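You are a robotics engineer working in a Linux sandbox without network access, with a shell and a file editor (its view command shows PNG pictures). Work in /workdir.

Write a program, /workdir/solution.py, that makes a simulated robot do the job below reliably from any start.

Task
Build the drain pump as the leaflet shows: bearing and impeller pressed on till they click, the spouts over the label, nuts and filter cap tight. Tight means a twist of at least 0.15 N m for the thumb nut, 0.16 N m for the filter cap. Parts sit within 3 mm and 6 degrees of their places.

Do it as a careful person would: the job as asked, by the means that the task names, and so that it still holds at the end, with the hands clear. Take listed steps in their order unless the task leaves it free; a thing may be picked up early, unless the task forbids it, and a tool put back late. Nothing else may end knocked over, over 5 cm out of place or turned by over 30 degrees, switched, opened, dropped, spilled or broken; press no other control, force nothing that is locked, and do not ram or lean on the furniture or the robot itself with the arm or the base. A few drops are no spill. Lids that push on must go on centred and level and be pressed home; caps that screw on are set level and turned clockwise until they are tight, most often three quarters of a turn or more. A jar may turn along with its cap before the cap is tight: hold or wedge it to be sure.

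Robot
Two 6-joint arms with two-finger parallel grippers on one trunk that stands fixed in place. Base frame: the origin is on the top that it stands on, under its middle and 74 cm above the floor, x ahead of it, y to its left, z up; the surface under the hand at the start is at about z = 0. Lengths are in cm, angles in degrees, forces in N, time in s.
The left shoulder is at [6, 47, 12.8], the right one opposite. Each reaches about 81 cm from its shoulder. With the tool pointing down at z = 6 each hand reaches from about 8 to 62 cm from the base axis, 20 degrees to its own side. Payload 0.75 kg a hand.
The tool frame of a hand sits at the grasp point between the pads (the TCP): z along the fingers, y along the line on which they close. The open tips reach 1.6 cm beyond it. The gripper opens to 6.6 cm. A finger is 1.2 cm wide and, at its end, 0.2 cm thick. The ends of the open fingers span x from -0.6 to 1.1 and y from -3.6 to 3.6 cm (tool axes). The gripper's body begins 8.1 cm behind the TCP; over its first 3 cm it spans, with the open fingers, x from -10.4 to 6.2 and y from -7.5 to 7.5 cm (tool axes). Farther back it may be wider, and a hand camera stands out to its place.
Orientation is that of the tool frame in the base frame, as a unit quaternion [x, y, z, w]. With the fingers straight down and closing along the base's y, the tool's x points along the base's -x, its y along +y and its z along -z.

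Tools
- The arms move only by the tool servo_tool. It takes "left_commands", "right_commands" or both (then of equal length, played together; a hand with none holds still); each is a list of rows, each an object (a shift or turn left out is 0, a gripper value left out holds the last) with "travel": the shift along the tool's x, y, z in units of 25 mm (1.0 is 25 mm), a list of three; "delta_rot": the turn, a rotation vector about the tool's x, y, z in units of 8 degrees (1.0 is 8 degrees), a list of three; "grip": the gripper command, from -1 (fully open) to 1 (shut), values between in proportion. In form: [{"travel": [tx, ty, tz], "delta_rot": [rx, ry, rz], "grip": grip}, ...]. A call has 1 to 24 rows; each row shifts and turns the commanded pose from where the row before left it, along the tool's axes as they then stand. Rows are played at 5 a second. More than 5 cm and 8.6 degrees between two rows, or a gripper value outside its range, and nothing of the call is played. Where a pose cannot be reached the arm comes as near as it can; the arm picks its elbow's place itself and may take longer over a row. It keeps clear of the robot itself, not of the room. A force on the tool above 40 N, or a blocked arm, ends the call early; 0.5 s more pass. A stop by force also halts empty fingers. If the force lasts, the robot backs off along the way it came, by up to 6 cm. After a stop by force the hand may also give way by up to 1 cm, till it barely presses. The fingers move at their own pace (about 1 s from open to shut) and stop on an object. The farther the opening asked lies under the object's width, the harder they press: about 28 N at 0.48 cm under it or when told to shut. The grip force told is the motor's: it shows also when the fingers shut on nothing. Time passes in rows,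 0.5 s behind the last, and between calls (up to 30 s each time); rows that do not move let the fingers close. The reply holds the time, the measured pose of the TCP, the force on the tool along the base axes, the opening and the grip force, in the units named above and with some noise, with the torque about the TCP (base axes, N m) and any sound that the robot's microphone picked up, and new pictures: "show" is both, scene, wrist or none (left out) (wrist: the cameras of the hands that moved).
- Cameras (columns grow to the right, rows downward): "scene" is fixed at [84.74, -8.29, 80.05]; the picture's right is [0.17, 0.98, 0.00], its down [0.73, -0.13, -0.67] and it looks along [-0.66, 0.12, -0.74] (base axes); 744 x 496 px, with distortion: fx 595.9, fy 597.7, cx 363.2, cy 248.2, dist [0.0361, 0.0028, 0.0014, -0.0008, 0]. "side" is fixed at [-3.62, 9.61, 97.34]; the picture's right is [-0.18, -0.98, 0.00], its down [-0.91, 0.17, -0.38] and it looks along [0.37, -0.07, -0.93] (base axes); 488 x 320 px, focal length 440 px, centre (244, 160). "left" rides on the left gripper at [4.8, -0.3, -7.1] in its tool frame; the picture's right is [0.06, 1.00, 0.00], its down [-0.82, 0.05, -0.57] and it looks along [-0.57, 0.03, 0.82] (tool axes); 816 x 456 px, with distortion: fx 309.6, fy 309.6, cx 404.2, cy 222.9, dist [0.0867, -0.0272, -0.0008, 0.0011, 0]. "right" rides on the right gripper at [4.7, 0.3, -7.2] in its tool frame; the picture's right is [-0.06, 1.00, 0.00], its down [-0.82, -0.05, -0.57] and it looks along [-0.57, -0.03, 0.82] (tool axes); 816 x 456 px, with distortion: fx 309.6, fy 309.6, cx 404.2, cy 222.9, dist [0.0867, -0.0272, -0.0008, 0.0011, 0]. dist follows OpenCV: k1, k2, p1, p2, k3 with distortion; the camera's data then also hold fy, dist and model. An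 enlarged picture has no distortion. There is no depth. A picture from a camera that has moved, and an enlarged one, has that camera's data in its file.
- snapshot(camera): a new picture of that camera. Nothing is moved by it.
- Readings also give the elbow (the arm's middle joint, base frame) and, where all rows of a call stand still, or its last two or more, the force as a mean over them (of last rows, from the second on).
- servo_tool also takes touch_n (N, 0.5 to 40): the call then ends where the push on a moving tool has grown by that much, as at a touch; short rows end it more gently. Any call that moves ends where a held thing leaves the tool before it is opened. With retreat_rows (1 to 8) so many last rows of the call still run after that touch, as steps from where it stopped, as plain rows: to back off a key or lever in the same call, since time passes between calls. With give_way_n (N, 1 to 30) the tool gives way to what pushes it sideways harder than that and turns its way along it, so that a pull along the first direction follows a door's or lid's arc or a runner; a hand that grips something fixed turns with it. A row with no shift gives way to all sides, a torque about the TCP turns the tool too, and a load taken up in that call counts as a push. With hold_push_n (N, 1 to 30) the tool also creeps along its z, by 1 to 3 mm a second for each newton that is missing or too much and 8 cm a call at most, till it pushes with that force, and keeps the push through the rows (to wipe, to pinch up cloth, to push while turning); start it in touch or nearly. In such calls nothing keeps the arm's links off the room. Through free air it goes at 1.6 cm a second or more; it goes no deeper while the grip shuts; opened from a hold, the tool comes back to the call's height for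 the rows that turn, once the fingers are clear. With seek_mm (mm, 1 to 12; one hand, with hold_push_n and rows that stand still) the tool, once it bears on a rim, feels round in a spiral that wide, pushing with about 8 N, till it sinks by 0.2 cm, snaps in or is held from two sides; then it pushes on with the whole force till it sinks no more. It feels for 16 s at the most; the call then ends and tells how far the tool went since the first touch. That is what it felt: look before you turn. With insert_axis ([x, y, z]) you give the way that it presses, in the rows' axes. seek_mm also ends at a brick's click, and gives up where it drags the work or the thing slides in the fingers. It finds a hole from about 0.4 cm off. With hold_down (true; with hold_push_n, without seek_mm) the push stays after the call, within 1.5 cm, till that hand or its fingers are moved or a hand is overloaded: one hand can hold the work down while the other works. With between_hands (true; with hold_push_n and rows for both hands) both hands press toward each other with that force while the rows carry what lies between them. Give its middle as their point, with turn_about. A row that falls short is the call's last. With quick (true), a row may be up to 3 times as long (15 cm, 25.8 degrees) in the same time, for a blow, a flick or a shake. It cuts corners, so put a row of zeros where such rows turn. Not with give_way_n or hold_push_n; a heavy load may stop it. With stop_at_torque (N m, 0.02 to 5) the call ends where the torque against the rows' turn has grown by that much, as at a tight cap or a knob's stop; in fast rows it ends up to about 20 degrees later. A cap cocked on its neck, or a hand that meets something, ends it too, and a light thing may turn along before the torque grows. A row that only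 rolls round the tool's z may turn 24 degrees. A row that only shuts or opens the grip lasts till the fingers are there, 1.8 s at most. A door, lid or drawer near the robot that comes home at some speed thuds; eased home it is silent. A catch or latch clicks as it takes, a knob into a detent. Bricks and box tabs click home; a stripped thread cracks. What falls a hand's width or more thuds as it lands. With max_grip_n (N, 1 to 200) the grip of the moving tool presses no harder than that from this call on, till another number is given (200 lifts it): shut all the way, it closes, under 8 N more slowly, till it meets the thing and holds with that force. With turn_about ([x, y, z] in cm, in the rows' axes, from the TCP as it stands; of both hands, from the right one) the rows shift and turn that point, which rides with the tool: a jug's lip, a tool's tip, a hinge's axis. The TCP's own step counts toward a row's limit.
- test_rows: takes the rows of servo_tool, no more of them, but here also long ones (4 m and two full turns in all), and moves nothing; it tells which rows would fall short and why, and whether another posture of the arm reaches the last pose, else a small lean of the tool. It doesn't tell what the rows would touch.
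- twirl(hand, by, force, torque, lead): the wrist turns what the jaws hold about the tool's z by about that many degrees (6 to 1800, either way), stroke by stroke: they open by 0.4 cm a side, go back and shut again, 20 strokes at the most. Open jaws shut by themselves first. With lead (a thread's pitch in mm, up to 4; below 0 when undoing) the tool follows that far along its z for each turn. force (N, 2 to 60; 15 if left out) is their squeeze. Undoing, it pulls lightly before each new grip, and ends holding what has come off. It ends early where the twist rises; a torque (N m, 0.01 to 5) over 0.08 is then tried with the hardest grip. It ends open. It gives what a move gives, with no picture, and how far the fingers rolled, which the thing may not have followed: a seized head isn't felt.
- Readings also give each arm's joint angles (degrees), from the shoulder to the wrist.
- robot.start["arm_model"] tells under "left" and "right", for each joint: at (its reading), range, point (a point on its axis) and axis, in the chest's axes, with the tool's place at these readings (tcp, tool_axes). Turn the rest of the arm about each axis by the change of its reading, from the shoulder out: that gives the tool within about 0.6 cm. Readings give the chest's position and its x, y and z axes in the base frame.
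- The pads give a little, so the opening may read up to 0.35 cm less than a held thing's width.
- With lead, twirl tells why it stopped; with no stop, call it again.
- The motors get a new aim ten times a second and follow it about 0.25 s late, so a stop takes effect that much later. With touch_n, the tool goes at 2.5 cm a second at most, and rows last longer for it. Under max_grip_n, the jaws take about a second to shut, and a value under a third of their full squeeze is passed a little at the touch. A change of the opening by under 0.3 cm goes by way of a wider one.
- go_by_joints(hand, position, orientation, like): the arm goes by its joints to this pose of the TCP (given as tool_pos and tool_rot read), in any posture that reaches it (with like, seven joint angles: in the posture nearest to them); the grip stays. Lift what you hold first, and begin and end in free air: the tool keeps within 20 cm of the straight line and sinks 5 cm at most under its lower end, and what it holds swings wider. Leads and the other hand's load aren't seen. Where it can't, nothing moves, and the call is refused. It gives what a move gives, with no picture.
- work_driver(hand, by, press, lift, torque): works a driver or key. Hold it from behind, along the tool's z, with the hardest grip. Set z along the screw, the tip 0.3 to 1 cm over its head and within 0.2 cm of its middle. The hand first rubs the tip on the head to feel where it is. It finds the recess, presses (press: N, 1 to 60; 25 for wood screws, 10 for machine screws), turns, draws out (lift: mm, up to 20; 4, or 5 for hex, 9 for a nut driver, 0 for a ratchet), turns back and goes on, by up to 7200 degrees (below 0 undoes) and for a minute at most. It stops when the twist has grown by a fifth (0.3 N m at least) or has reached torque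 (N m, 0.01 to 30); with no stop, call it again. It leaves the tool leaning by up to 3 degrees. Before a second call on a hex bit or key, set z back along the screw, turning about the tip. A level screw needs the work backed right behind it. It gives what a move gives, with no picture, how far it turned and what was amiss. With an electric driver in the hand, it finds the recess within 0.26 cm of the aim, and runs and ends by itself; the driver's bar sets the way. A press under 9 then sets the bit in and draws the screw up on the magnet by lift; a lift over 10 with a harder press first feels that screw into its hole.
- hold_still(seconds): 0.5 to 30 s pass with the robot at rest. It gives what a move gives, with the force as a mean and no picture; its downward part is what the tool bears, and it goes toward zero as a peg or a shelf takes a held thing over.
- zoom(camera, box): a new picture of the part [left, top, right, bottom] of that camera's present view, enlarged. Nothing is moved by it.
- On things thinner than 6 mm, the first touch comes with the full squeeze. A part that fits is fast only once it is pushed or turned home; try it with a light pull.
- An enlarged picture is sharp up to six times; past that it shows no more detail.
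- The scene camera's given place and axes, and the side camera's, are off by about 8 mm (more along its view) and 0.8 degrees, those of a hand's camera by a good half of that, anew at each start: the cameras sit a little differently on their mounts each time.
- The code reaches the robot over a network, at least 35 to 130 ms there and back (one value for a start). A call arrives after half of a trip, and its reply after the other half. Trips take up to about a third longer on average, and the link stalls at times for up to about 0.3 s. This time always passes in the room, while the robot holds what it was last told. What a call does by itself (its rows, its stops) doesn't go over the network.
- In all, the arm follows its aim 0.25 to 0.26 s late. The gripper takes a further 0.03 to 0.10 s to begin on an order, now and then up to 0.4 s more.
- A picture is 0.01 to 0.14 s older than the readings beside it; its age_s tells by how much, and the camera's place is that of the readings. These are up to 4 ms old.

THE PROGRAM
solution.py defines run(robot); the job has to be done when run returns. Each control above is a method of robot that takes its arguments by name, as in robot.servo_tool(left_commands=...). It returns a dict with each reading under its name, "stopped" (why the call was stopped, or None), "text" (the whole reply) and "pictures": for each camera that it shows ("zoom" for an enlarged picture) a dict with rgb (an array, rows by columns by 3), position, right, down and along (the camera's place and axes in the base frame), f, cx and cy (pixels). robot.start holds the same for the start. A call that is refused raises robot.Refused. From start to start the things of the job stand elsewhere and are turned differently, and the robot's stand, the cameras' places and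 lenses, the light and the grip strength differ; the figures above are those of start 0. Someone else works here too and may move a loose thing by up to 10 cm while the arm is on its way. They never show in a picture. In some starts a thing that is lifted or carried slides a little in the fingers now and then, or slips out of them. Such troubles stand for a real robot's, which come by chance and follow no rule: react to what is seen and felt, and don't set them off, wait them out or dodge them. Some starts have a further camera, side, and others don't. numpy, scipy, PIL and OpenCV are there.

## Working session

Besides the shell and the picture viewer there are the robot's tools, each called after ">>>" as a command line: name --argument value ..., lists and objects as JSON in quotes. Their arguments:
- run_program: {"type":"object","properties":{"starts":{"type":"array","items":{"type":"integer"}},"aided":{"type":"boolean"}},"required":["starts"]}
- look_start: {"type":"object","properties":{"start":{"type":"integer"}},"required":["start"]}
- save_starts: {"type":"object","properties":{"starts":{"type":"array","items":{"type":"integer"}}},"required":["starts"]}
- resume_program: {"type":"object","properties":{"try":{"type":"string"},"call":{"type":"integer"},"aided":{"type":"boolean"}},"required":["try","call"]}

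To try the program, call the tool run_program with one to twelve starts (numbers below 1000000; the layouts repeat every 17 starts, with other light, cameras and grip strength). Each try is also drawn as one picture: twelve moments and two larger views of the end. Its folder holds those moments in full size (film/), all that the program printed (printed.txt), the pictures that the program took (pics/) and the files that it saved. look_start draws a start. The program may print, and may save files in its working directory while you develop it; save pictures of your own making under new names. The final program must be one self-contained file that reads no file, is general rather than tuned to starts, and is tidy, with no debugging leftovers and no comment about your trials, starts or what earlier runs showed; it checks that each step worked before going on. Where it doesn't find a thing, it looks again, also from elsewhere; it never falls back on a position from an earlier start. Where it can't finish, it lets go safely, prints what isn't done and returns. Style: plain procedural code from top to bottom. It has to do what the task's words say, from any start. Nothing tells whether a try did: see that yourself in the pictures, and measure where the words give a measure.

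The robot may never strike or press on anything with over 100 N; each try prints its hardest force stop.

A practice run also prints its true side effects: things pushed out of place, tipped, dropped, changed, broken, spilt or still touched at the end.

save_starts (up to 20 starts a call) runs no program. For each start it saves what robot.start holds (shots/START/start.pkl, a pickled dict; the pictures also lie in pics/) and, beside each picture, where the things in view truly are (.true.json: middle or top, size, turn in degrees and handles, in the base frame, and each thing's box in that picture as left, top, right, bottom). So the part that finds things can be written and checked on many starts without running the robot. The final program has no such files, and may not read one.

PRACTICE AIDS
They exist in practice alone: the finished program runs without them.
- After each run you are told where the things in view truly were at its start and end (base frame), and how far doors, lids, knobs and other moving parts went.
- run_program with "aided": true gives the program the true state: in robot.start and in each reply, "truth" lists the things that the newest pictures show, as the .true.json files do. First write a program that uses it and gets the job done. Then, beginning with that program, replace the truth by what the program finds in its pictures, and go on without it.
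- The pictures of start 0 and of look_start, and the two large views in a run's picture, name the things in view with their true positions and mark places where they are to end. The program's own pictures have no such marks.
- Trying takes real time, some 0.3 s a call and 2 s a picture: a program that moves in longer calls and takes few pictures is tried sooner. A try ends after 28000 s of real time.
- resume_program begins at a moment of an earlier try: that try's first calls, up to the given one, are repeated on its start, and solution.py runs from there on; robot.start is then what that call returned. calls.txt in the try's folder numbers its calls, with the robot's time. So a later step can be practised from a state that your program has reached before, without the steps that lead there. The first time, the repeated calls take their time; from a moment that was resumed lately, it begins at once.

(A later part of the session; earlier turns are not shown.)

```bash
cd /workdir; cat src/d_fit.py src/e_arm.py
```

```text
# ---------------------------------------------------------------- fitting models to pictures

def camera_pose(picture):
    pose = shift(*picture['position'])
    pose[:3, :3] = Rotation.from_matrix(np.c_[picture['right'], picture['down'], picture['along']]).as_matrix()
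    return pose


def make_lens(picture):
    """A camera's data."""
    return {'pose': camera_pose(picture), 'f': float(picture['f']), 'centre': np.array([picture['cx'], picture['cy']]) - 0.5,
            'size': np.array(np.shape(picture['rgb'])[1::-1]),
            'bulge': np.zeros(5) if picture.get('dist') is None else np.asarray(picture['dist'], float)}


def make_view(picture):
    """An undistorted picture with its camera's data and the level of its grain."""
    image, lens = np.asarray(picture['rgb'], np.float32), make_lens(picture)
    if lens['bulge'].any():
        matrix = np.array([[lens['f'], 0, lens['centre'][0]], [0, lens['f'], lens['centre'][1]], [0, 0, 1]])
        image = cv2.undistort(image, matrix, lens['bulge'])
    soft = cv2.GaussianBlur(image, (0, 0), 1.0)
    grain = np.percentile(np.linalg.norm(soft[:, 2:] - soft[:, :-2], axis=2)[::3, ::3], 50) / 2
    return lens | {'image': image, 'grain': max(grain, 0.3), 'fields': {}, 'screens': []}


def project(view, points):
    local = apply(inverse(view['pose']), points)
    return view['centre'] + view['f'] * local[..., :2] / np.maximum(local[..., 2:], 0.1)


def in_view(view, points, margin=0):
    pixels = project(view, points)
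    return ((pixels >= margin) & (pixels <= view['size'] - 1 - margin)).all(axis=-1)


def sight_line(view, pixel):
    return view['pose'][:3, :3] @ unit(np.r_[(np.asarray(pixel) - view['centre']) / view['f'], 1])


def edge_pixels(view, pose, points, tangents):
    """Pixels and unit normals of edge points."""
    pixels = project(view, apply(pose, points))
    along = unit(project(view, apply(pose, points + 0.01 * tangents)) - pixels)
    return pixels, np.c_[-along[:, 1], along[:, 0]]


def sample(image, pixels):
    pixels = pixels.astype(np.float32)
    return cv2.remap(image, pixels[..., 0], pixels[..., 1], cv2.INTER_LINEAR, borderMode=cv2.BORDER_REPLICATE)


def edges_across(view, pixels, normals, reach):
    """Offsets along the normals and weights of the clearest edges within reach of each pixel."""
    offsets = np.arange(-reach - 3, reach + 4)
    line = pixels[:, None] + offsets[None, :, None] * normals[:, None]
    side = np.c_[normals[:, 1], -normals[:, 0]][:, None]
    strips = [sample(view['image'], line + k * side) for k in (-3, -1.5, 0, 1.5, 3)]
    across = np.linalg.norm(gaussian_filter1d(sum(strips) / 5, 1.0, axis=1, order=1), axis=2)
    along = np.linalg.norm(gaussian_filter1d((strips[3] + strips[4] - strips[0] - strips[1]) / 9, 1.0, axis=1), axis=2)
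    left, mid, right = across[:, 2:-4], across[:, 3:-3], across[:, 4:-2]
    clear = np.maximum(mid - 1.5 * along[:, 3:-3] - 0.6 * view['grain'], 0) * ((mid > left) & (mid >= right))
    best = np.argsort(-clear, axis=1)[:, :5]
    left, mid, right, clear = (np.take_along_axis(v, best, axis=1) for v in (left, mid, right, clear))
    places = best - reach + np.clip(0.5 * (left - right) / np.minimum(left - 2 * mid + right, -1e-6), -0.5, 0.5)
    return places, clear / (clear + 1.2 * view['grain'])


def edge_jacobian(view, pose, points, normals):
    """How far each edge point moves along its normal (pixels) for a step of the pose."""
    world = apply(pose, points)
    local = apply(inverse(view['pose']), world)
    slope = np.c_[normals, -(normals * local[:, :2]).sum(axis=1) / local[:, 2]] * view['f'] / local[:, 2:]
    slope = slope @ view['pose'][:3, :3].T
    return np.c_[slope, np.cross(world - pose[:3, 3], slope)]


def proof_of(pixels, normals, matched, apart):
    """How surely matched edge points show a thing: crowded ones count as one, and edges of all directions must match."""
    shares = np.minimum(3 / KDTree(pixels).query_ball_point(pixels, 1.5 * apart, return_length=True), 1)
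    weighted = normals.T * shares
    weakest = np.linalg.eigvals(np.linalg.solve(weighted @ normals + np.eye(2), weighted * matched @ normals)).real.min()
    return (np.average(matched, weights=shares) + weakest) / 2 * min(shares.sum() / 150, 1)


def no_fit(pose):
    return {'pose': pose, 'information': np.zeros((6, 6)), 'score': 0.0, 'proof': 0.0, 'count': 0}


def refine(model, prior, covariance, view, screens, reaches):
    """Pulls the model's edges onto those of the picture; gives the pose, its information matrix and how well it matches."""
    stiffness, pose, fit = np.linalg.inv(covariance), prior, no_fit(prior)
    for reach in reaches:
        points, tangents = visible_edges(model, pose, view, [*view['screens'], *screens])
        if len(points) < 12:
            return fit
        pixels, normals = edge_pixels(view, pose, points, tangents)
        places, weights = edges_across(view, pixels, normals, reach)
        jacobian = edge_jacobian(view, pose, points, normals)
        away, step = step_between(prior, pose), np.zeros(6)
        for sigma in np.geomspace(reach / 2.2, max(reach / 8, 0.7), 12):
            misses = places - (jacobian @ step)[:, None]
            pull = weights * np.exp(-0.5 * (misses / sigma) ** 2)
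            total = pull.sum(axis=1)
            trust = total / (total + 0.15) * min(1.0, 60 / len(points)) / sigma ** 2
            information = jacobian.T @ (jacobian * trust[:, None])
            wanted = (pull * places).sum(axis=1) / (total + 1e-9)
            step = np.linalg.solve(information + stiffness, jacobian.T @ (trust * wanted) - stiffness @ away)
        pose = nudged(pose, step)
        nearness = np.exp(-0.5 * ((places - (jacobian @ step)[:, None]) / 1.2) ** 2)
        apart = model['spacing'] * view['f'] / np.linalg.norm(pose[:3, 3] - view['pose'][:3, 3])
        fit = {'pose': pose, 'information': information, 'score': (weights * nearness).max(axis=1).mean(),
               'proof': proof_of(pixels, normals, (weights ** 0.6 * nearness).max(axis=1), apart), 'count': len(points)}
    return fit


def edge_field(view, scale):
    """Edge directions (as doubled angles) of the reduced picture, each with a strength between 0 and 1."""
    if scale not in view['fields']:
        image = cv2.resize(view['image'], None, fx=1 / scale, fy=1 / scale, interpolation=cv2.INTER_AREA)
        image = cv2.GaussianBlur(image, (0, 0), 0.8)
        gx, gy = (cv2.Scharr(image, cv2.CV_32F, *order) / 32 for order in ((1, 0), (0, 1)))
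        power = (gx * gx + gy * gy).sum(axis=2)
        floor = (2.2 * view['grain'] / scale ** 0.5) ** 2 + (0.025 * image.mean(axis=2)) ** 2
        weight = 1 / (power + floor + 0.5 * cv2.GaussianBlur(power, (0, 0), 2.5))
        view['fields'][scale] = np.dstack([(gx * gx - gy * gy).sum(axis=2) * weight,
                                           2 * (gx * gy).sum(axis=2) * weight]).astype(np.float32)
    return view['fields'][scale]


def direction_maps(view, scale):
    """For each of twelve directions, how well (in hundredths) the edge at each pixel of the reduced picture agrees with it."""
    if ('maps', scale) not in view['fields']:
        field = edge_field(view, scale)
        strength = np.linalg.norm(field, axis=2)
        maps = []
        for angle in np.arange(12) * np.pi / 6:
            agreement = np.maximum(field @ np.float32([np.cos(angle), np.sin(angle)]), 0) / (strength + 1e-6)
            maps.append(cv2.GaussianBlur(strength * (agreement ** 4 - 0.15), (0, 0), 0.7))
        view['fields']['maps', scale] = np.rint(100 * np.stack(maps)).astype(np.int16)
    return view['fields']['maps', scale]


def slide_scores(view, pixels, normals, scale, reach, strict):
    """How well the edge points match when slid by each offset within reach (pixels of the reduced picture).

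    A strict match needs the edges across the prevailing direction as well as those along it.
    """
    maps = direction_maps(view, scale)
    cells = np.round((pixels + 0.5) / scale - 0.5).astype(int)
    bins = np.round(np.arctan2(normals[:, 1], normals[:, 0]) * 12 / np.pi).astype(int) % 12
    entries = np.unique(np.c_[cells, bins], axis=0)
    entries = entries[np.linspace(0, len(entries) - 1, min(len(entries), 300)).astype(int)]
    doubled = np.exp(1j * np.pi / 6 * entries[:, 2])
    across = ((doubled * doubled.sum().conjugate()).real < 0).astype(int)
    sums = np.zeros((2, 2 * reach + 1, 2 * reach + 1), np.int16)
    for (x, y, direction), group in zip(entries, across):
        x0, y0 = max(x - reach, 0), max(y - reach, 0)
        patch = maps[direction, y0:max(y + reach + 1, 0), x0:max(x + reach + 1, 0)]
        sums[group, y0 - y + reach:, x0 - x + reach:][:patch.shape[0], :patch.shape[1]] += patch
    sums = sums.astype(np.float32) / 100
    weakest = np.minimum(sums[0] / (len(across) - across.sum() + 1), sums[1] / (across.sum() + 1))
    scores = sums.sum(axis=0) / len(entries)
    return (0.65 * scores + 0.35 * weakest).astype(np.float32) if strict else scores


def peaks(scores, count, apart):
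    """The best local maxima as (value, (column, row))."""
    rows, columns = np.nonzero(scores >= cv2.dilate(scores, np.ones((2 * apart + 1,) * 2, np.uint8)))
    order = np.argsort(-scores[rows, columns])[:count]
    return [(float(scores[rows[k], columns[k]]), np.array([columns[k], rows[k]])) for k in order]


def middle_of(model):
    return (model['points'].min(axis=0) + model['points'].max(axis=0)) * (0, 0, 0.5)


def matches(model, guesses, covariance, view, slack, screens=(), keep=4, likely=None):
    """Fits of the model from the guessed poses that match best when slid across the picture by up to slack (cm).

    In a wide search, likely tells which poses are worth a fit, and only a few are tried at any one place.
    """
    eye, middle = view['pose'][:3, 3], middle_of(model)
    per_cm = view['f'] / np.linalg.norm(apply(guesses[0], middle) - eye)
    scale = int(np.clip(round(per_cm * np.ptp(model['points'], axis=0)[:2].mean() ** 0.5 / (32 if slack < 4 else 20)), 1, 8))
    reach = int(np.ceil(slack * per_cm / scale))
    found = []
    for guess in guesses:
        screening = [*view['screens'], *screens] if slack < 1 else screens if slack < 4 else ()
        points, tangents = visible_edges(model, guess, view, screening, -reach * scale // 2)
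        if len(points) < 12:
            continue
        scores = slide_scores(view, *edge_pixels(view, guess, points, tangents), scale, reach, bool(likely))
        found += [(value, guess, (cell - reach) * scale) for value, cell in peaks(scores, 3, 3) if not likely or value > 0.08]
    poses, examined = [], []
    for value, guess, offset in sorted(found, key=lambda entry: -entry[0]):
        centre = apply(guess, middle)
        pixel = project(view, centre) + offset
        rivals = [(np.linalg.norm(pixel - place) / per_cm, other) for place, other in examined if np.linalg.norm(pixel - place) < per_cm]
        twins = [other for apart, other in rivals if apart < 0.25 and np.trace(other[:3, :3].T @ guess[:3, :3]) > 2.95]
        if likely and (twins or slack > 2 and len(rivals) >= 4):
            continue
        sideways = cross_matrix(sight_line(view, pixel))
        gain = covariance[:3, :3] @ sideways.T @ np.linalg.pinv(sideways @ covariance[:3, :3] @ sideways.T, 1e-6)
        pose = shift(*gain @ sideways @ (eye - centre)) @ guess
        examined.append((pixel, guess))
        poses += [pose] if not likely or likely(pose) else []
        if len(poses) == keep or len(examined) == 6 * keep:
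            break
    fits = [refine(model, pose, covariance, view, screens, (2 * scale + 4, scale + 4, 4, 3)) for pose in poses]
    return sorted(fits, key=lambda fit: -fit['score'] * fit['count'] / (fit['count'] + 30))


def search(model, guesses, covariance, view, slack, screens=()):
    """The best fit of the model from the guessed poses."""
    return (matches(model, guesses, covariance, view, slack, screens) + [no_fit(guesses[0])])[0]


def has_colour(kind, pose, view):
    """Whether the picture has a part's colour inside its outline."""
    eye, pixels = view['pose'][:3, 3], project(view, apply(pose, MODELS[kind]['points']))
    grid = np.stack(np.meshgrid(*np.linspace(pixels.min(axis=0), pixels.max(axis=0), 24).T), axis=2)
    far = apply(view['pose'], 200 * np.dstack([(grid - view['centre']) / view['f'], np.ones((24, 24))]).reshape(-1, 3))
    inside = hides(MODELS[kind], apply(inverse(pose), eye), apply(inverse(pose), far)) & in_view(view, far)
    for screen, place in view['screens']:
        inside &= ~hides(screen, apply(inverse(place), eye), apply(inverse(place), far))
    if not inside.any():
        return False
    red, green, blue = np.log(np.median(sample(view['image'], grid).reshape(-1, 3)[inside], axis=0) + 4)
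    return all(low < value < high for value, (low, high) in zip((red - green, blue - green), COLOURS.get(kind, GREY)))


# ---------------------------------------------------------------- the arms

UPPER_ARM, ELBOW_KINK, FOREARM, HAND_LENGTH = 30.585, 11.227, 30.0, 19.97
JOINT_LOW = np.array([-170, -98, 29, -85, 12, -166])
JOINT_HIGH = np.array([170, 66, 172, 85, 122, 166])
STICKING = np.array([0.3, 0.55, 0.33, 0.12, 0.05, 0.25])
DOWN = np.diag([-1.0, 1.0, -1.0, 1.0])


def call(job, tool, **arguments):
    """Calls a tool of the robot and keeps its readings and the sounds heard."""
    reply = getattr(job['robot'], tool)(**arguments)
    job['readings'].update({key: value for key, value in reply.items() if key != 'pictures'})
    job['heard'] += [word.strip(',;') for line in reply['text'].splitlines() if line.startswith('heard') for word in line.split()]
    return reply


def reading(arm, name):
    return arm['job']['readings'][f"{arm['name']}_{name}"]


def read_pose(arm):
    pose = shift(*reading(arm, 'tool_pos'))
    pose[:3, :3] = Rotation.from_quat(reading(arm, 'tool_rot')).as_matrix()
    return pose


def make_arm(job, name):
    """An arm's state; 'errors' holds its six joint offsets and the six errors of its camera's mount."""
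    start = job['robot'].start
    picture = start['pictures'].get(name) or call(job, 'snapshot', camera=name)['pictures'][name]
    links = start['arm_model'][name]
    arm = {'job': job, 'name': name, 'sense': np.sign(links['axis'][0][2]), 'errors': np.zeros(12), 'lag': np.zeros(6),
           'shoulder': np.add(start['chest position'], links['point'][1]), 'held': None, 'hold': None,
           'span': 0.0, 'lens': make_lens(picture)}
    arm['mount'] = inverse(read_pose(arm)) @ camera_pose(picture)
    return arm


def chain(arm, joints):
    """The tool's pose at these joint angles, and a point on and the direction of each joint's axis."""
    sense = arm['sense']
    links = [('z', sense, 0, 0), ('y', 1, ELBOW_KINK, UPPER_ARM), ('y', 1, -ELBOW_KINK, FOREARM),
             ('z', sense, 0, 0), ('y', 1, 0, 0), ('z', sense, 0, HAND_LENGTH)]
    pose, axes = shift(*arm['shoulder']), []
    for (axis, sign, zero, length), angle in zip(links, joints):
        axes.append((pose[:3, 3], sign * pose[:3, 'xyz'.index(axis)]))
        pose = pose @ turn(axis, sign * angle + zero) @ shift(z=length)
    return pose, axes


def solve_joints(arm, pose):
    """The joint angles for a pose; beyond its reach the arm is left straight."""
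    wrist = pose[:3, 3] - HAND_LENGTH * pose[:3, 2] - arm['shoulder']
    bend = np.arccos(np.clip((wrist @ wrist - UPPER_ARM ** 2 - FOREARM ** 2) / (2 * UPPER_ARM * FOREARM), -1, 1))
    lean = (np.arctan2(np.hypot(*wrist[:2]), wrist[2])
            - np.arctan2(FOREARM * np.sin(bend), UPPER_ARM + FOREARM * np.cos(bend)))
    rest = (turn('z', heading(wrist)) @ turn('y', np.degrees(lean + bend)))[:3, :3].T @ pose[:3, :3]
    return np.array([arm['sense'] * heading(wrist), np.degrees(lean) - ELBOW_KINK, np.degrees(bend) + ELBOW_KINK,
                     arm['sense'] * heading(rest[:, 2]), np.degrees(np.arccos(np.clip(rest[2, 2], -1, 1))),
                     arm['sense'] * heading([-rest[2, 0], rest[2, 1]])])


def joints_of(arm):
    """The true joint angles: the readings with the calibrated offsets."""
    return solve_joints(arm, read_pose(arm)) + arm['errors'][:6]


def tool_pose(arm):
    return chain(arm, joints_of(arm))[0]


def reaches(arm, pose):
    true = solve_joints(arm, pose)
    read = true - arm['errors'][:6]
    return bool(true[2] >= JOINT_LOW[2] and np.all(read >= JOINT_LOW) and np.all(read <= JOINT_HIGH))


def grip_for(gap):
    return float(np.clip(1 - gap / 3.3, -1, 1))


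def servo(arm, rows, **options):
    return call(arm['job'], 'servo_tool', **{arm['name'] + '_commands': rows}, **options)


def play(arm, aims, gap=None, rest=0, **options):
    """Plays the steps between successive joint aims as rows; gives the last reply."""
    poses = [chain(arm, aim - arm['errors'][:6])[0] for aim in aims]
    rows = []
    for before, after in zip(poses, poses[1:]):
        step = step_between(np.eye(4), inverse(before) @ after)
        pieces = int(max(np.linalg.norm(step[:3]) / 4.9, np.degrees(np.linalg.norm(step[3:])) / 8.5)) + 1
        rows += [{'travel': (step[:3] / pieces / 2.5).tolist(), 'delta_rot': (np.degrees(step[3:]) / pieces / 8).tolist()}
                 for _ in range(pieces)]
    rows += [{} for _ in range(rest)]
    if gap is not None:
        rows[0]['grip'] = grip_for(gap)
    for first in range(0, len(rows), 24):
        reply = servo(arm, rows[first:first + 24], **options)
        if reply['stopped']:
            break
    return reply


def drive(arm, path, **options):
    """Moves through the joint angles, aiming past each by what the joint's friction holds back."""
    last, lag = joints_of(arm), arm['lag']
    aims = [last + lag]
    for joints in path:
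        lag = np.clip(lag + 12 * (joints - last), -STICKING, STICKING)
        aims.append(joints + lag)
        last = joints
    reply = play(arm, aims, **options)
    arm['lag'] = 0 * lag if reply['stopped'] else lag
    return reply


def path_through(arm, poses, pace, joints):
    """Joint angles along straight lines through the poses, at most pace (cm) apart and slowing toward each."""
    path = []
    for pose in poses:
        start, goal = chain(arm, joints)[0], solve_joints(arm, pose)
        swing = max(np.abs(goal - joints).max(), np.degrees(np.linalg.norm(step_between(start, pose)[3:])))
        count = int(np.ceil(max(np.linalg.norm(pose[:3, 3] - start[:3, 3]) / pace, swing / 7.5, 1)))
        for share in np.r_[np.arange(1, count), count - 0.3, count] / count:
            between = chain(arm, joints + share * (goal - joints))[0]
            between[:3, 3] = start[:3, 3] + share * (pose[:3, 3] - start[:3, 3])
            straight, rounded = solve_joints(arm, between), joints + share * (goal - joints)
            path.append(straight if reaches(arm, between) and np.abs(straight - rounded).max() < 40 else rounded)
        joints = goal
    return path


def move(arm, *poses, pace=3.0, **options):
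    return drive(arm, path_through(arm, poses, pace, joints_of(arm)), **options)


def settle(arm, pose, within=0.3, tries=3):
    """Repeats a move in free air until the soft joints have come near enough."""
    for _ in range(tries):
        miss = step_between(tool_pose(arm), pose)
        if np.linalg.norm(miss[:3]) < within and np.degrees(np.linalg.norm(miss[3:])) < 3 * within:
            return
        drive(arm, [solve_joints(arm, pose)], rest=1)


def lowered(arm, joints, point, height):
    """The joint angles after the shoulder alone has brought a point of the tool to a height."""
    joints = joints.copy()
    for _ in range(3):
        pose, axes = chain(arm, joints)
        place = apply(pose, point)
        joints[1] += np.degrees((height - place[2]) / np.cross(axes[1][1], place - axes[1][0])[2])
    return joints


def trim(arm, point, target, within, tries=4):
    """Turns waist and elbow, the finest joints, until lowering the shoulder would land a point of the tool on the target."""
    for attempt in range(tries + 1):
        joints = joints_of(arm)
        landings = [apply(chain(arm, lowered(arm, joints + change, point, target[2]))[0], point)[:2]
                    for change in (np.zeros(6), np.eye(6)[0], np.eye(6)[2])]
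        miss = target[:2] - landings[0]
        if np.linalg.norm(miss) < within * (1 + attempt / 6) or attempt == tries:
            return np.linalg.norm(miss)
        slopes = np.c_[landings[1] - landings[0], landings[2] - landings[0]]
        change = np.linalg.solve(slopes, miss)
        change[np.abs(change) * np.linalg.norm(slopes, axis=0) < 0.6 * within] = 0
        joints[[0, 2]] += np.clip(0.85 * change, -2, 2)
        drive(arm, [joints], rest=1)


def slacken(arm):
    """Aims the joints at where they stand, so that the hand doesn't creep on when it is shaken."""
    play(arm, [joints_of(arm) + arm['lag'], joints_of(arm)])
    arm['lag'] = np.zeros(6)


def set_gap(arm, gap):
    """Opens or shuts the fingers; gives the opening that they came to."""
    servo(arm, [{'grip': grip_for(gap)}])
    return reading(arm, 'finger_gap')
```

```bash
cd /workdir; cat src/f_see.py src/g_room.py
```

```text
# ---------------------------------------------------------------- measuring parts and calibrating the arms on them

BOARD_TOP = 0.9
BOARD_EDGE = 21.0
WORKPLACE = shift(23.5, 0, BOARD_TOP)
ARM_ERRORS = np.r_[1.5, 0.7, 0.7, 3.5, 2.5, 3.0, [0.5] * 3, np.radians([0.45] * 3)]


def eye_of(arm, read_joints):
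    """The camera's true pose, and the twist (point, turn, shift) that each of the arm's errors gives it."""
    tool, axes = chain(arm, read_joints + arm['errors'][:6])
    eye = tool @ nudged(arm['mount'], arm['errors'][6:])
    twists = [(point, np.radians(axis), np.zeros(3)) for point, axis in axes]
    twists += [(eye[:3, 3], np.zeros(3), axis) for axis in tool[:3, :3].T]
    twists += [(eye[:3, 3], axis, np.zeros(3)) for axis in tool[:3, :3].T]
    return tool, eye, np.array(twists)


def error_slopes(twists, place):
    """How a thing seen at this place moves with each of the arm's errors."""
    return np.c_[np.cross(twists[:, 1], place - twists[:, 0]) + twists[:, 2], twists[:, 1]].T


def move_mark(part, pose, doubt):
    """Starts a new landmark for a part that has been found, or may have moved, within doubt (cm) of a pose."""
    level = part['kind'] != 'ring' and pose[0, 3] > BOARD_EDGE and tilt(pose) < 8 and pose[2, 3] < BOARD_TOP + 2
    part['mark'], part['seat'] = {'kind': part['kind'], 'pose': pose, 'doubt': doubt, 'level': level, 'column': None}, None


def suspect(part, pose, doubt=0.5):
    """Takes a part to be near a pose until a close look has made sure of it."""
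    move_mark(part, pose, doubt)
    part['checked'] = False


def lose(part, place):
    """Forgets where a part is, but for a place at which to begin the search."""
    part['mark'], part['seat'], part['job']['hint'] = None, None, place[:2]


def carrier(part):
    """The motor for a part that is seated on it, or else the part itself."""
    return part if part['seat'] is None else part['job']['motor']


def located(part):
    return carrier(part)['mark'] is not None


def pose_of(part):
    return part['mark']['pose'] if part['seat'] is None else pose_of(part['job']['motor']) @ part['seat']


def points_of(part):
    return apply(pose_of(part), part['model']['points'][::3])


def distance(a, b):
    """The distance of two poses along the board."""
    return np.linalg.norm(a[:2, 3] - b[:2, 3])


def adjust(job):
    """Finds the arms' errors and the landmarks' poses that agree best with all sightings."""
    arms, marks = job['arms'], job['marks']
    size = 24 + 6 * len(marks)
    for round_ in range(5):
        normal, pull = np.zeros((size, size)), np.zeros(size)
        terms = [(np.arange(12) + 12 * k, np.eye(12), arm['errors'], np.diag(ARM_ERRORS ** -2.0), np.inf)
                 for k, arm in enumerate(arms)]
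        for mark in marks:
            pose, columns = mark['pose'], np.arange(6) + mark['column']
            terms.append((columns, np.eye(6), np.zeros(6), np.linalg.inv(spread(30, 30, 60, 60)), np.inf))
            if mark['level']:
                miss = np.r_[pose[2, 3] - BOARD_TOP, np.cross(UP, pose[:3, 2])[:2]]
                terms.append((columns[2:5], np.eye(3), miss, np.diag([300.0, 1e5, 1e5]), 4.0 if round_ else 400.0))
        for arm, joints, mark, seen, information in job['sightings']:
            tool, eye, twists = eye_of(arm, joints)
            slopes, axes = error_slopes(twists, (eye @ seen)[:3, 3]), np.kron(np.eye(2), eye[:3, :3])
            columns = np.arange(12) + 12 * (arm is arms[1])
            if mark is None:
                columns, slopes, miss = columns[6:], slopes[:, 6:], step_between(tool, eye @ seen)
            else:
                columns, slopes = np.r_[columns, np.arange(6) + mark['column']], np.c_[slopes, -np.eye(6)]
                miss = step_between(mark['pose'], eye @ seen)
            terms.append((columns, slopes, miss, axes @ information @ axes.T, 12.0 if round_ else 1000.0))
        for columns, slopes, miss, information, tolerance in terms:
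            weighted = slopes.T @ information / (1 + miss @ information @ miss / tolerance)
            normal[np.ix_(columns, columns)] += weighted @ slopes
            pull[columns] -= weighted @ miss
        step = np.linalg.solve(normal, pull)
        for k, arm in enumerate(arms):
            arm['errors'] = arm['errors'] + step[12 * k:12 * k + 12]
        for mark in marks:
            mark['pose'] = nudged(mark['pose'], step[mark['column']:mark['column'] + 6])
    job['covariance'] = np.linalg.inv(normal)


def note_sighting(arm, view, mark, fit):
    """Adds a fit of a landmark (or, with no mark, of the arm's own fingers) to the sightings."""
    job = arm['job']
    if mark is not None and mark['column'] is None:
        mark['column'], mark['pose'] = 24 + 6 * len(job['marks']), fit['pose']
        job['marks'].append(mark)
    ray = fit['pose'][:3, 3] - view['pose'][:3, 3]
    large = mark is None or SYMMETRY[mark['kind']] == 360
    noise = spread(0.03, 0.03, 0.25, 0.2) if large else spread(0.04, 0.04, 1, 1)
    noise[:3, :3] += (0.006 if large else 0.015) ** 2 * np.outer(ray, ray)
    information = np.linalg.inv(np.linalg.inv(fit['information'] + 1e-3 * np.eye(6)) + noise)
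    axes = np.kron(np.eye(2), view['pose'][:3, :3])
    job['sightings'].append((arm, view['joints'], mark, inverse(view['pose']) @ fit['pose'], axes.T @ information @ axes))
    adjust(job)


def has_seen(arm, part):
    return any(seer is arm and mark is part['mark'] for seer, _, mark, _, _ in arm['job']['sightings'])


def doubt_about(arm, mark):
    """Covariance of where the arm's camera will find a landmark."""
    job = arm['job']
    slopes = error_slopes(eye_of(arm, joints_of(arm) - arm['errors'][:6])[2], mark['pose'][:3, 3])
    columns = np.arange(12) + 12 * (arm is job['arms'][1])
    own = spread(0.15, 0.15, 0.7, 0.7)
    if mark['column'] is None:
        own = spread(mark['doubt'], 0.15 if mark['level'] else 0.5, 0.7 if mark['level'] else 8, 5)
    else:
        columns, slopes = np.r_[columns, np.arange(6) + mark['column']], np.c_[slopes, -np.eye(6)]
    return own + slopes @ job['covariance'][np.ix_(columns, columns)] @ slopes.T


def hand_view(arm, picture):
    """A picture of the hand's camera, with the calibrated pose of the camera and the fingers as a screen."""
    view = make_view(picture)
    view['joints'] = solve_joints(arm, view['pose'] @ inverse(arm['mount']))
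    view['tool'], view['pose'], _ = eye_of(arm, view['joints'])
    view['screens'] = [(finger_screen(reading(arm, 'finger_gap')), view['tool'])]
    return view


def zoom_on(job, camera, lens, points, margin):
    """An enlarged picture of the points with a margin (cm) round them."""
    plain = (np.clip(project(lens, points), 0, lens['size']) - lens['centre']) / lens['f']
    squares = (plain ** 2).sum(axis=1, keepdims=True)
    pixels = lens['centre'] + lens['f'] * plain * (1 + lens['bulge'][0] * squares + lens['bulge'][1] * squares ** 2)
    border = margin * lens['f'] / np.linalg.norm(points.mean(axis=0) - lens['pose'][:3, 3])
    low, high = np.maximum(pixels.min(axis=0) - border, 0), np.minimum(pixels.max(axis=0) + border, lens['size'])
    half = lens['size'] * np.clip(((high - low) / lens['size']).max(), 1 / 5, 0.9) / 2
    middle = np.clip((low + high) / 2, half, lens['size'] - half)
    frame = [int(round(value)) for value in (*(middle - half), *(middle + half))]
    return call(job, 'zoom', camera=camera, box=frame)['pictures']['zoom']


def hand_lens(arm, tool):
    """The hand camera's data with the tool at a pose."""
    return arm['lens'] | {'pose': tool @ nudged(arm['mount'], arm['errors'][6:])}


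def close_up(arm, points, margin):
    return hand_view(arm, zoom_on(arm['job'], arm['name'], hand_lens(arm, tool_pose(arm)), points, margin))


def calibrate_fingers(arm):
    """Finds the camera's place on the hand from where it shows the fingers."""
    for gap in (2.4, 5.5):
        model = finger_outline(set_gap(arm, gap))
        view = close_up(arm, apply(tool_pose(arm), [TIP + (0, 3.6, 0), TIP - (0, 3.6, 0)]), 1.8)
        view['screens'] = []
        fit = search(model, [view['tool'] @ shift(z=z) for z in (0, -0.6, 0.6)], spread(0.6, 0.6, 0.6, 0.6), view, 1.6)
        trace('fingers', view, [(model, fit['pose'])], fit)  # DEV
        if fit['score'] > 0.6:
            note_sighting(arm, view, None, fit)


def resting_parts(job):
    return [part for part in job['parts'] if located(part) and all(arm['held'] is not carrier(part) for arm in job['arms'])]


def screens_near(job, part):
    """The models and poses of the other things that may hide some of a part."""
    screens = [(arm['held']['model'], tool_pose(arm) @ arm['hold']) for arm in job['arms'] if arm['held']]
    return screens + [(other['model'], pose_of(other)) for other in resting_parts(job)
                      if other is not part and distance(pose_of(other), pose_of(part)) < 14]


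def flipped(model, pose):
    """The pose turned end for end about the middle of the model's widest section."""
    radii = np.hypot(*model['points'][:, :2].T)
    heights = model['points'][radii > 0.9 * radii.max(), 2]
    return pose @ shift(z=heights.min() + heights.max()) @ turn('x', 180)


def nearest_twin(kind, pose, reference):
    """Of the poses in which a part looks the same, the one turned least from the reference."""
    if kind in ('ring', 'collar') and tilt(pose) > 90:
        pose = flipped(MODELS[kind], pose)
    angle = heading(pose[:3, :3].T @ reference[:3, 0])
    return pose @ turn('z', angle - (wrapped(angle, SYMMETRY[kind]) if SYMMETRY[kind] else 0))


def mistakes(kind, pose):
    """The other poses of a part that may be taken for this one: a third of a turn round, or upside down."""
    return [pose @ turn('z', 120), pose @ turn('z', 240)] if SYMMETRY[kind] == 360 else [flipped(MODELS[kind], pose)]


def leaning(model, pose, angle):
    """A pose of a model, and the same leant about its middle in six directions."""
    middle = shift(*middle_of(model))
    return [pose] + [pose @ middle @ turn('z', way) @ turn('y', angle) @ turn('z', -way) @ inverse(middle)
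                     for way in range(0, 360, 60)]


def look(arm, part):
    """Measures a part from where the hand stands; gives the proof of its being near where it was expected, or else 0."""
    kind, mark, model = part['kind'], part['mark'], part['model']
    covariance, screens = doubt_about(arm, mark), screens_near(arm['job'], part)
    slack = float(np.clip(2.8 * np.sqrt(np.linalg.eigvalsh(covariance[:3, :3])[-1]), 0.6, 8))
    unsure = np.degrees(np.sqrt(covariance[3, 3] + covariance[4, 4])) > 3
    spins = [0]
    if mark['column'] is None and SYMMETRY[kind] and mark['doubt'] > 0.3:
        widest = 5 * int(np.ceil(3 * mark['doubt']))
        spins = range(-widest, widest + 1, 5) if SYMMETRY[kind] == 360 else range(0, SYMMETRY[kind], 6)
    guesses = [mark['pose'] @ turn('z', spin) for spin in spins] + (leaning(model, mark['pose'], 7) if unsure else [])
    view = close_up(arm, points_of(part), 0.7 * slack + 0.3)
    fits = [fit for fit in matches(model, guesses, covariance, view, slack, screens)
            if slack < 2.5 or has_colour(kind, fit['pose'], view)]
    if fits and (slack > 2.5 or unsure or not part['checked']):
        rough = max(fits, key=lambda fit: fit['proof'])
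        trace('rough ' + kind, view, [(model, rough['pose'])], rough, mark['pose'])  # DEV
        rivals = [rough['pose']] + ([] if part['checked'] else mistakes(kind, rough['pose']))
        view = close_up(arm, np.vstack([apply(pose, model['points']) for pose in rivals]), 0.8)
        fits = [search(model, leaning(model, pose, 4)[:7 if unsure else 1], covariance, view, 0.8, screens) for pose in rivals]
        log('   rivals', *[float(fit['proof']) for fit in fits])  # DEV
        fits.sort(key=lambda fit: -fit['proof'])
    trace(kind, view, [(model, fit['pose']) for fit in fits[:1]], *((fits[0], mark['pose']) if fits else ()))  # DEV
    if not fits or fits[0]['score'] < (0.3 if 45 < tilt(mark['pose']) < 135 else 0.42) or fits[0]['proof'] < 0.15:
        return 0.0
    fit = fits[0] | {'pose': nearest_twin(kind, fits[0]['pose'], mark['pose'])}
    if mark['column'] is None or distance(fit['pose'], mark['pose']) > slack or tilt(inverse(mark['pose']) @ fit['pose']) > 20:
        move_mark(part, fit['pose'], 0.3)
    note_sighting(arm, view, part['mark'], fit)
    return fit['proof']


def look_afresh(arm, part, doubts=(0.3, 2.0)):
    """Measures a part that may have shifted, ever more widely; a part that isn't there counts as lost."""
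    for doubt in doubts:
        move_mark(part, pose_of(part), doubt)
        if look(arm, part):
            return True
    lose(part, pose_of(part)[:3, 3])
    return False


def look_at_held(arm):
    """Measures how the part sits in the fingers; tells whether it was found there."""
    model = arm['held']['model']
    view = close_up(arm, apply(tool_pose(arm) @ arm['hold'], model['points']), 0.7)
    for slack, angles in ((0.5, (0, -5, 5)), (0.95, range(-24, 25, 6))):
        guesses = [view['tool'] @ shift(*TIP) @ turn('y', angle) @ shift(*-TIP) @ arm['hold'] for angle in angles]
        fit = search(model, guesses, spread(0.3, 0.3, 4, 4), view, slack)
        trace('held ' + arm['held']['kind'], view, [(model, fit['pose'])], fit, view['tool'] @ arm['hold'])  # DEV
        if fit['score'] > 0.4 and fit['count'] > 40:
            arm['hold'] = inverse(view['tool']) @ fit['pose']
            return True
    return False


def look_at_fitted(arm, part, doubt=0.08):
    """Measures a part on the pump near its seat; gives its pose in the seat's frame, or None."""
    kind, model = part['kind'], part['model']
    expected, screens = pose_of(part), screens_near(arm['job'], part)
    view = close_up(arm, apply(expected, model['points']), 1.6)
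    spins = range(0, SYMMETRY[kind], 15) if 0 < SYMMETRY[kind] < 360 else [0]
    near = [expected @ shift(z=rise) @ turn('z', spin) for rise in (0, 0.6, 1.4) for spin in spins]
    far = [pose for rise in (0.3, 1.6, 4) for spin in spins
           for pose in leaning(model, expected @ shift(z=rise) @ turn('z', spin), 8)]
    for guesses, covariance, slack in ((near, spread(doubt, 0.6, 2, 6), 0.7), (far, spread(0.3, 0.8, 6, 6), 0.95)):
        fit = search(model, guesses, covariance, view, slack, screens)
        trace('fitted ' + kind, view, [(model, fit['pose'])], fit, expected)  # DEV
        if fit['score'] > (0.4 if fit['count'] > 200 else 0.45) and fit['count'] > 25:
            return inverse(expected) @ fit['pose']
    return None


# ---------------------------------------------------------------- keeping clear of things

# The robot's pole and the bases of its arms, each as x, y, heights and the radii at those heights.
COLUMNS = [(0, 0, (6, 8, 11, 13, 44), (5.2, 4.0, 4.0, 2.7, 2.7))] + [(6, y, (8, 10, 16, 20), (9.0, 7.5, 7.5, 2.0)) for y in (-47, 47)]
TRUNK = np.array([apply(shift(x, y) @ turn('z', angle), (np.interp(z, heights, radii), 0, z))
                  for x, y, heights, radii in COLUMNS for angle in range(0, 360, 15) for z in range(0, heights[-1] + 1, 2)])
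NOTHING = np.zeros((0, 3))
LEAFLET_FOOT, LEAFLET_FACE = np.array([48.0, 0.0, BOARD_TOP]), unit([-1, 0, 0.73])
HAND_BODY = [box((2, 6.8), (-2, 2), (-10, -5.8)), box((-4, 3.2), (-8, 8), (-10.8, -7.4)),
             box((-11, -3), (-2.8, 2.8), (-14.2, -8.6)), box((-4.6, 4.6), (-4.6, 4.6), (-25, -10))]


def hand_blocks(gap, model=None, hold=None):
    """Convex blocks round the hand and the part that it holds, in the tool frame."""
    blocks = HAND_BODY + [block(finger_corners(gap, side, 0) + finger_corners(gap, side, 6.3)) for side in (-1, 1)]
    blocks.append(box((-2.9, 2.4), (-gap / 2 - 3.2, gap / 2 + 3.2), (-8, -4.5)))
    if model is not None:
        blocks.append(box(*np.c_[model['points'].min(axis=0), model['points'].max(axis=0)], hold))
    return blocks


def obstacles(job, spared=None):
    """Points on all resting parts but the spared one and those that it carries."""
    return np.vstack([NOTHING] + [points_of(part) for part in resting_parts(job) if carrier(part) is not spared])


def unknown_height(job):
    """How high the parts whose places aren't known may stand."""
    return BOARD_TOP + max([part['model']['points'][:, 2].max() + (0 if part['seat'] is None else part['seat'][2, 3])
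                            for part in job['parts'] if not located(part)], default=0)


def clearance(blocks, pose, points):
    """About how far the blocks stay from the points and the robot's trunk."""
    points = np.vstack([TRUNK, points])
    local = apply(inverse(pose), points[np.linalg.norm(points - pose[:3, 3], axis=1) < 28])
    return min((local @ piece['planes'][:, :3].T + piece['planes'][:, 3]).max(axis=1).min(initial=9) for piece in blocks)


def lowest(blocks, pose, direction=UP):
    return (apply(pose, np.vstack([piece['corners'] for piece in blocks])) @ direction).min()


def strain(arm, pose, blocks=HAND_BODY, points=NOTHING, floor=BOARD_TOP):
    """How awkward a pose of the tool is, and how near to things and to the leaflet; infinite where it can't be taken."""
    if not reaches(arm, pose) or lowest(blocks, pose) < floor - 0.25:
        return np.inf
    room, joints = clearance(blocks, pose, points), solve_joints(arm, pose)
    if room < 0.05:
        return np.inf
    return (1 / min(room + 0.3, 2.0) + 2 * max(LEAFLET_FOOT @ LEAFLET_FACE - lowest(blocks, pose, LEAFLET_FACE), 0)
            + (joints[5] / 150) ** 2 + (joints[3] / 70) ** 2 + (max(30 - joints[4], 0) / 15) ** 2
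            + max((48 - joints[2]) / 12, (joints[2] - 145) / 8, 0) ** 2)


def stretch(arm, pose):
    """How far out from its shoulder an arm has to go to be over a pose."""
    return np.linalg.norm(pose[:2, 3] - arm['shoulder'][:2])


def within_reach(arm, pose):
    """The pose drawn toward the middle of the arm's range until the arm reaches it."""
    outward = (pose[:3, 3] - arm['shoulder']) * (1, 1, 0)
    for length in np.arange(0, 16, 0.5) * np.sign(38 - np.linalg.norm(outward)):
        if reaches(arm, shift(*unit(outward) * length) @ pose):
            return shift(*unit(outward) * length) @ pose
    return pose


def lift_needed(blocks, pose, points, margin):
    """How far the blocks must be raised from a pose to pass over the points with a margin."""
    local, lift = apply(inverse(pose), points[np.linalg.norm(points - pose[:3, 3], axis=1) < 28]), -np.inf
    for piece in blocks:
        normals, offsets = piece['planes'][:, :3], piece['planes'][:, 3]
        rate = normals @ pose[2, :3] + 1e-9
        crossing = (margin - local @ normals.T - offsets) / rate
        enter, leave = crossing[:, rate < 0].max(axis=1), crossing[:, rate > 0].min(axis=1)
        lift = (-enter[enter < leave]).max(initial=lift)
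    return lift


def still_holds(arm):
    """Whether a part is in the fingers; one that has left them counts as lost, and the hand draws back from it."""
    if arm['held'] and reading(arm, 'finger_gap') < max(arm['span'] - 0.8, 0.15):
        lose(arm['held'], tool_pose(arm)[:3, 3])
        let_go(arm, 5)
    return bool(arm['held'])


def travel(arm, goal, pace=3.0, **options):
    """Goes to a pose in an arc that is as high as the things on the way call for; a held part is carried low."""
    start, goal, joints, points = tool_pose(arm), within_reach(arm, goal), joints_of(arm), obstacles(arm['job'])
    blocks = hand_blocks(max(reading(arm, 'finger_gap'), options.get('gap', 0)), arm['held'] and arm['held']['model'], arm['hold'])
    fine, coarse = ([start] + [chain(arm, angles)[0] for angles in path_through(arm, [goal], step, joints)] for step in (1.0, pace))
    floor, lower_end = max(unknown_height(arm['job']) + 2, 0 if arm['held'] else BOARD_TOP + 5), min(start[2, 3], goal[2, 3])
    margin = 2.8 if arm['held'] is arm['job']['motor'] else 1.5
    tops = np.array([start[:3, 3], goal[:3, 3]] + [
        pose[:3, 3] + UP * max(lift_needed(blocks, pose, points, margin), floor - lowest(blocks, pose)) for pose in fine])
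    arc = []
    for pose in coarse:
        heights = tops[:, 2] - np.maximum(np.linalg.norm(tops[:, :2] - pose[:2, 3], axis=1) - pace, 0)
        arc.append(within_reach(arm, shift(z=heights.max(initial=lower_end if arm['held'] else pose[2, 3]) - pose[2, 3]) @ pose))
    path = path_through(arm, arc[:1], pace, joints) if arc[0][2, 3] > start[2, 3] + 0.3 else []
    path += [solve_joints(arm, pose) for pose in arc[1:]]
    path += path_through(arm, [goal], pace, path[-1]) if arc[-1][2, 3] > goal[2, 3] + 0.1 else []
    drive(arm, path, rest=1, **options)
    still_holds(arm)


def park(arm):
    """Takes the hand to its own side, clear of the work and of the other hand."""
    for _ in range(2):
        if abs(tool_pose(arm)[1, 3]) < 38 or tool_pose(arm)[2, 3] < 15:
            travel(arm, shift(32, np.copysign(44, arm['shoulder'][1]), 22) @ DOWN, pace=4.5)


def make_way(arm):
    for other in arm['job']['arms']:
        if other is not arm:
            park(other)
```

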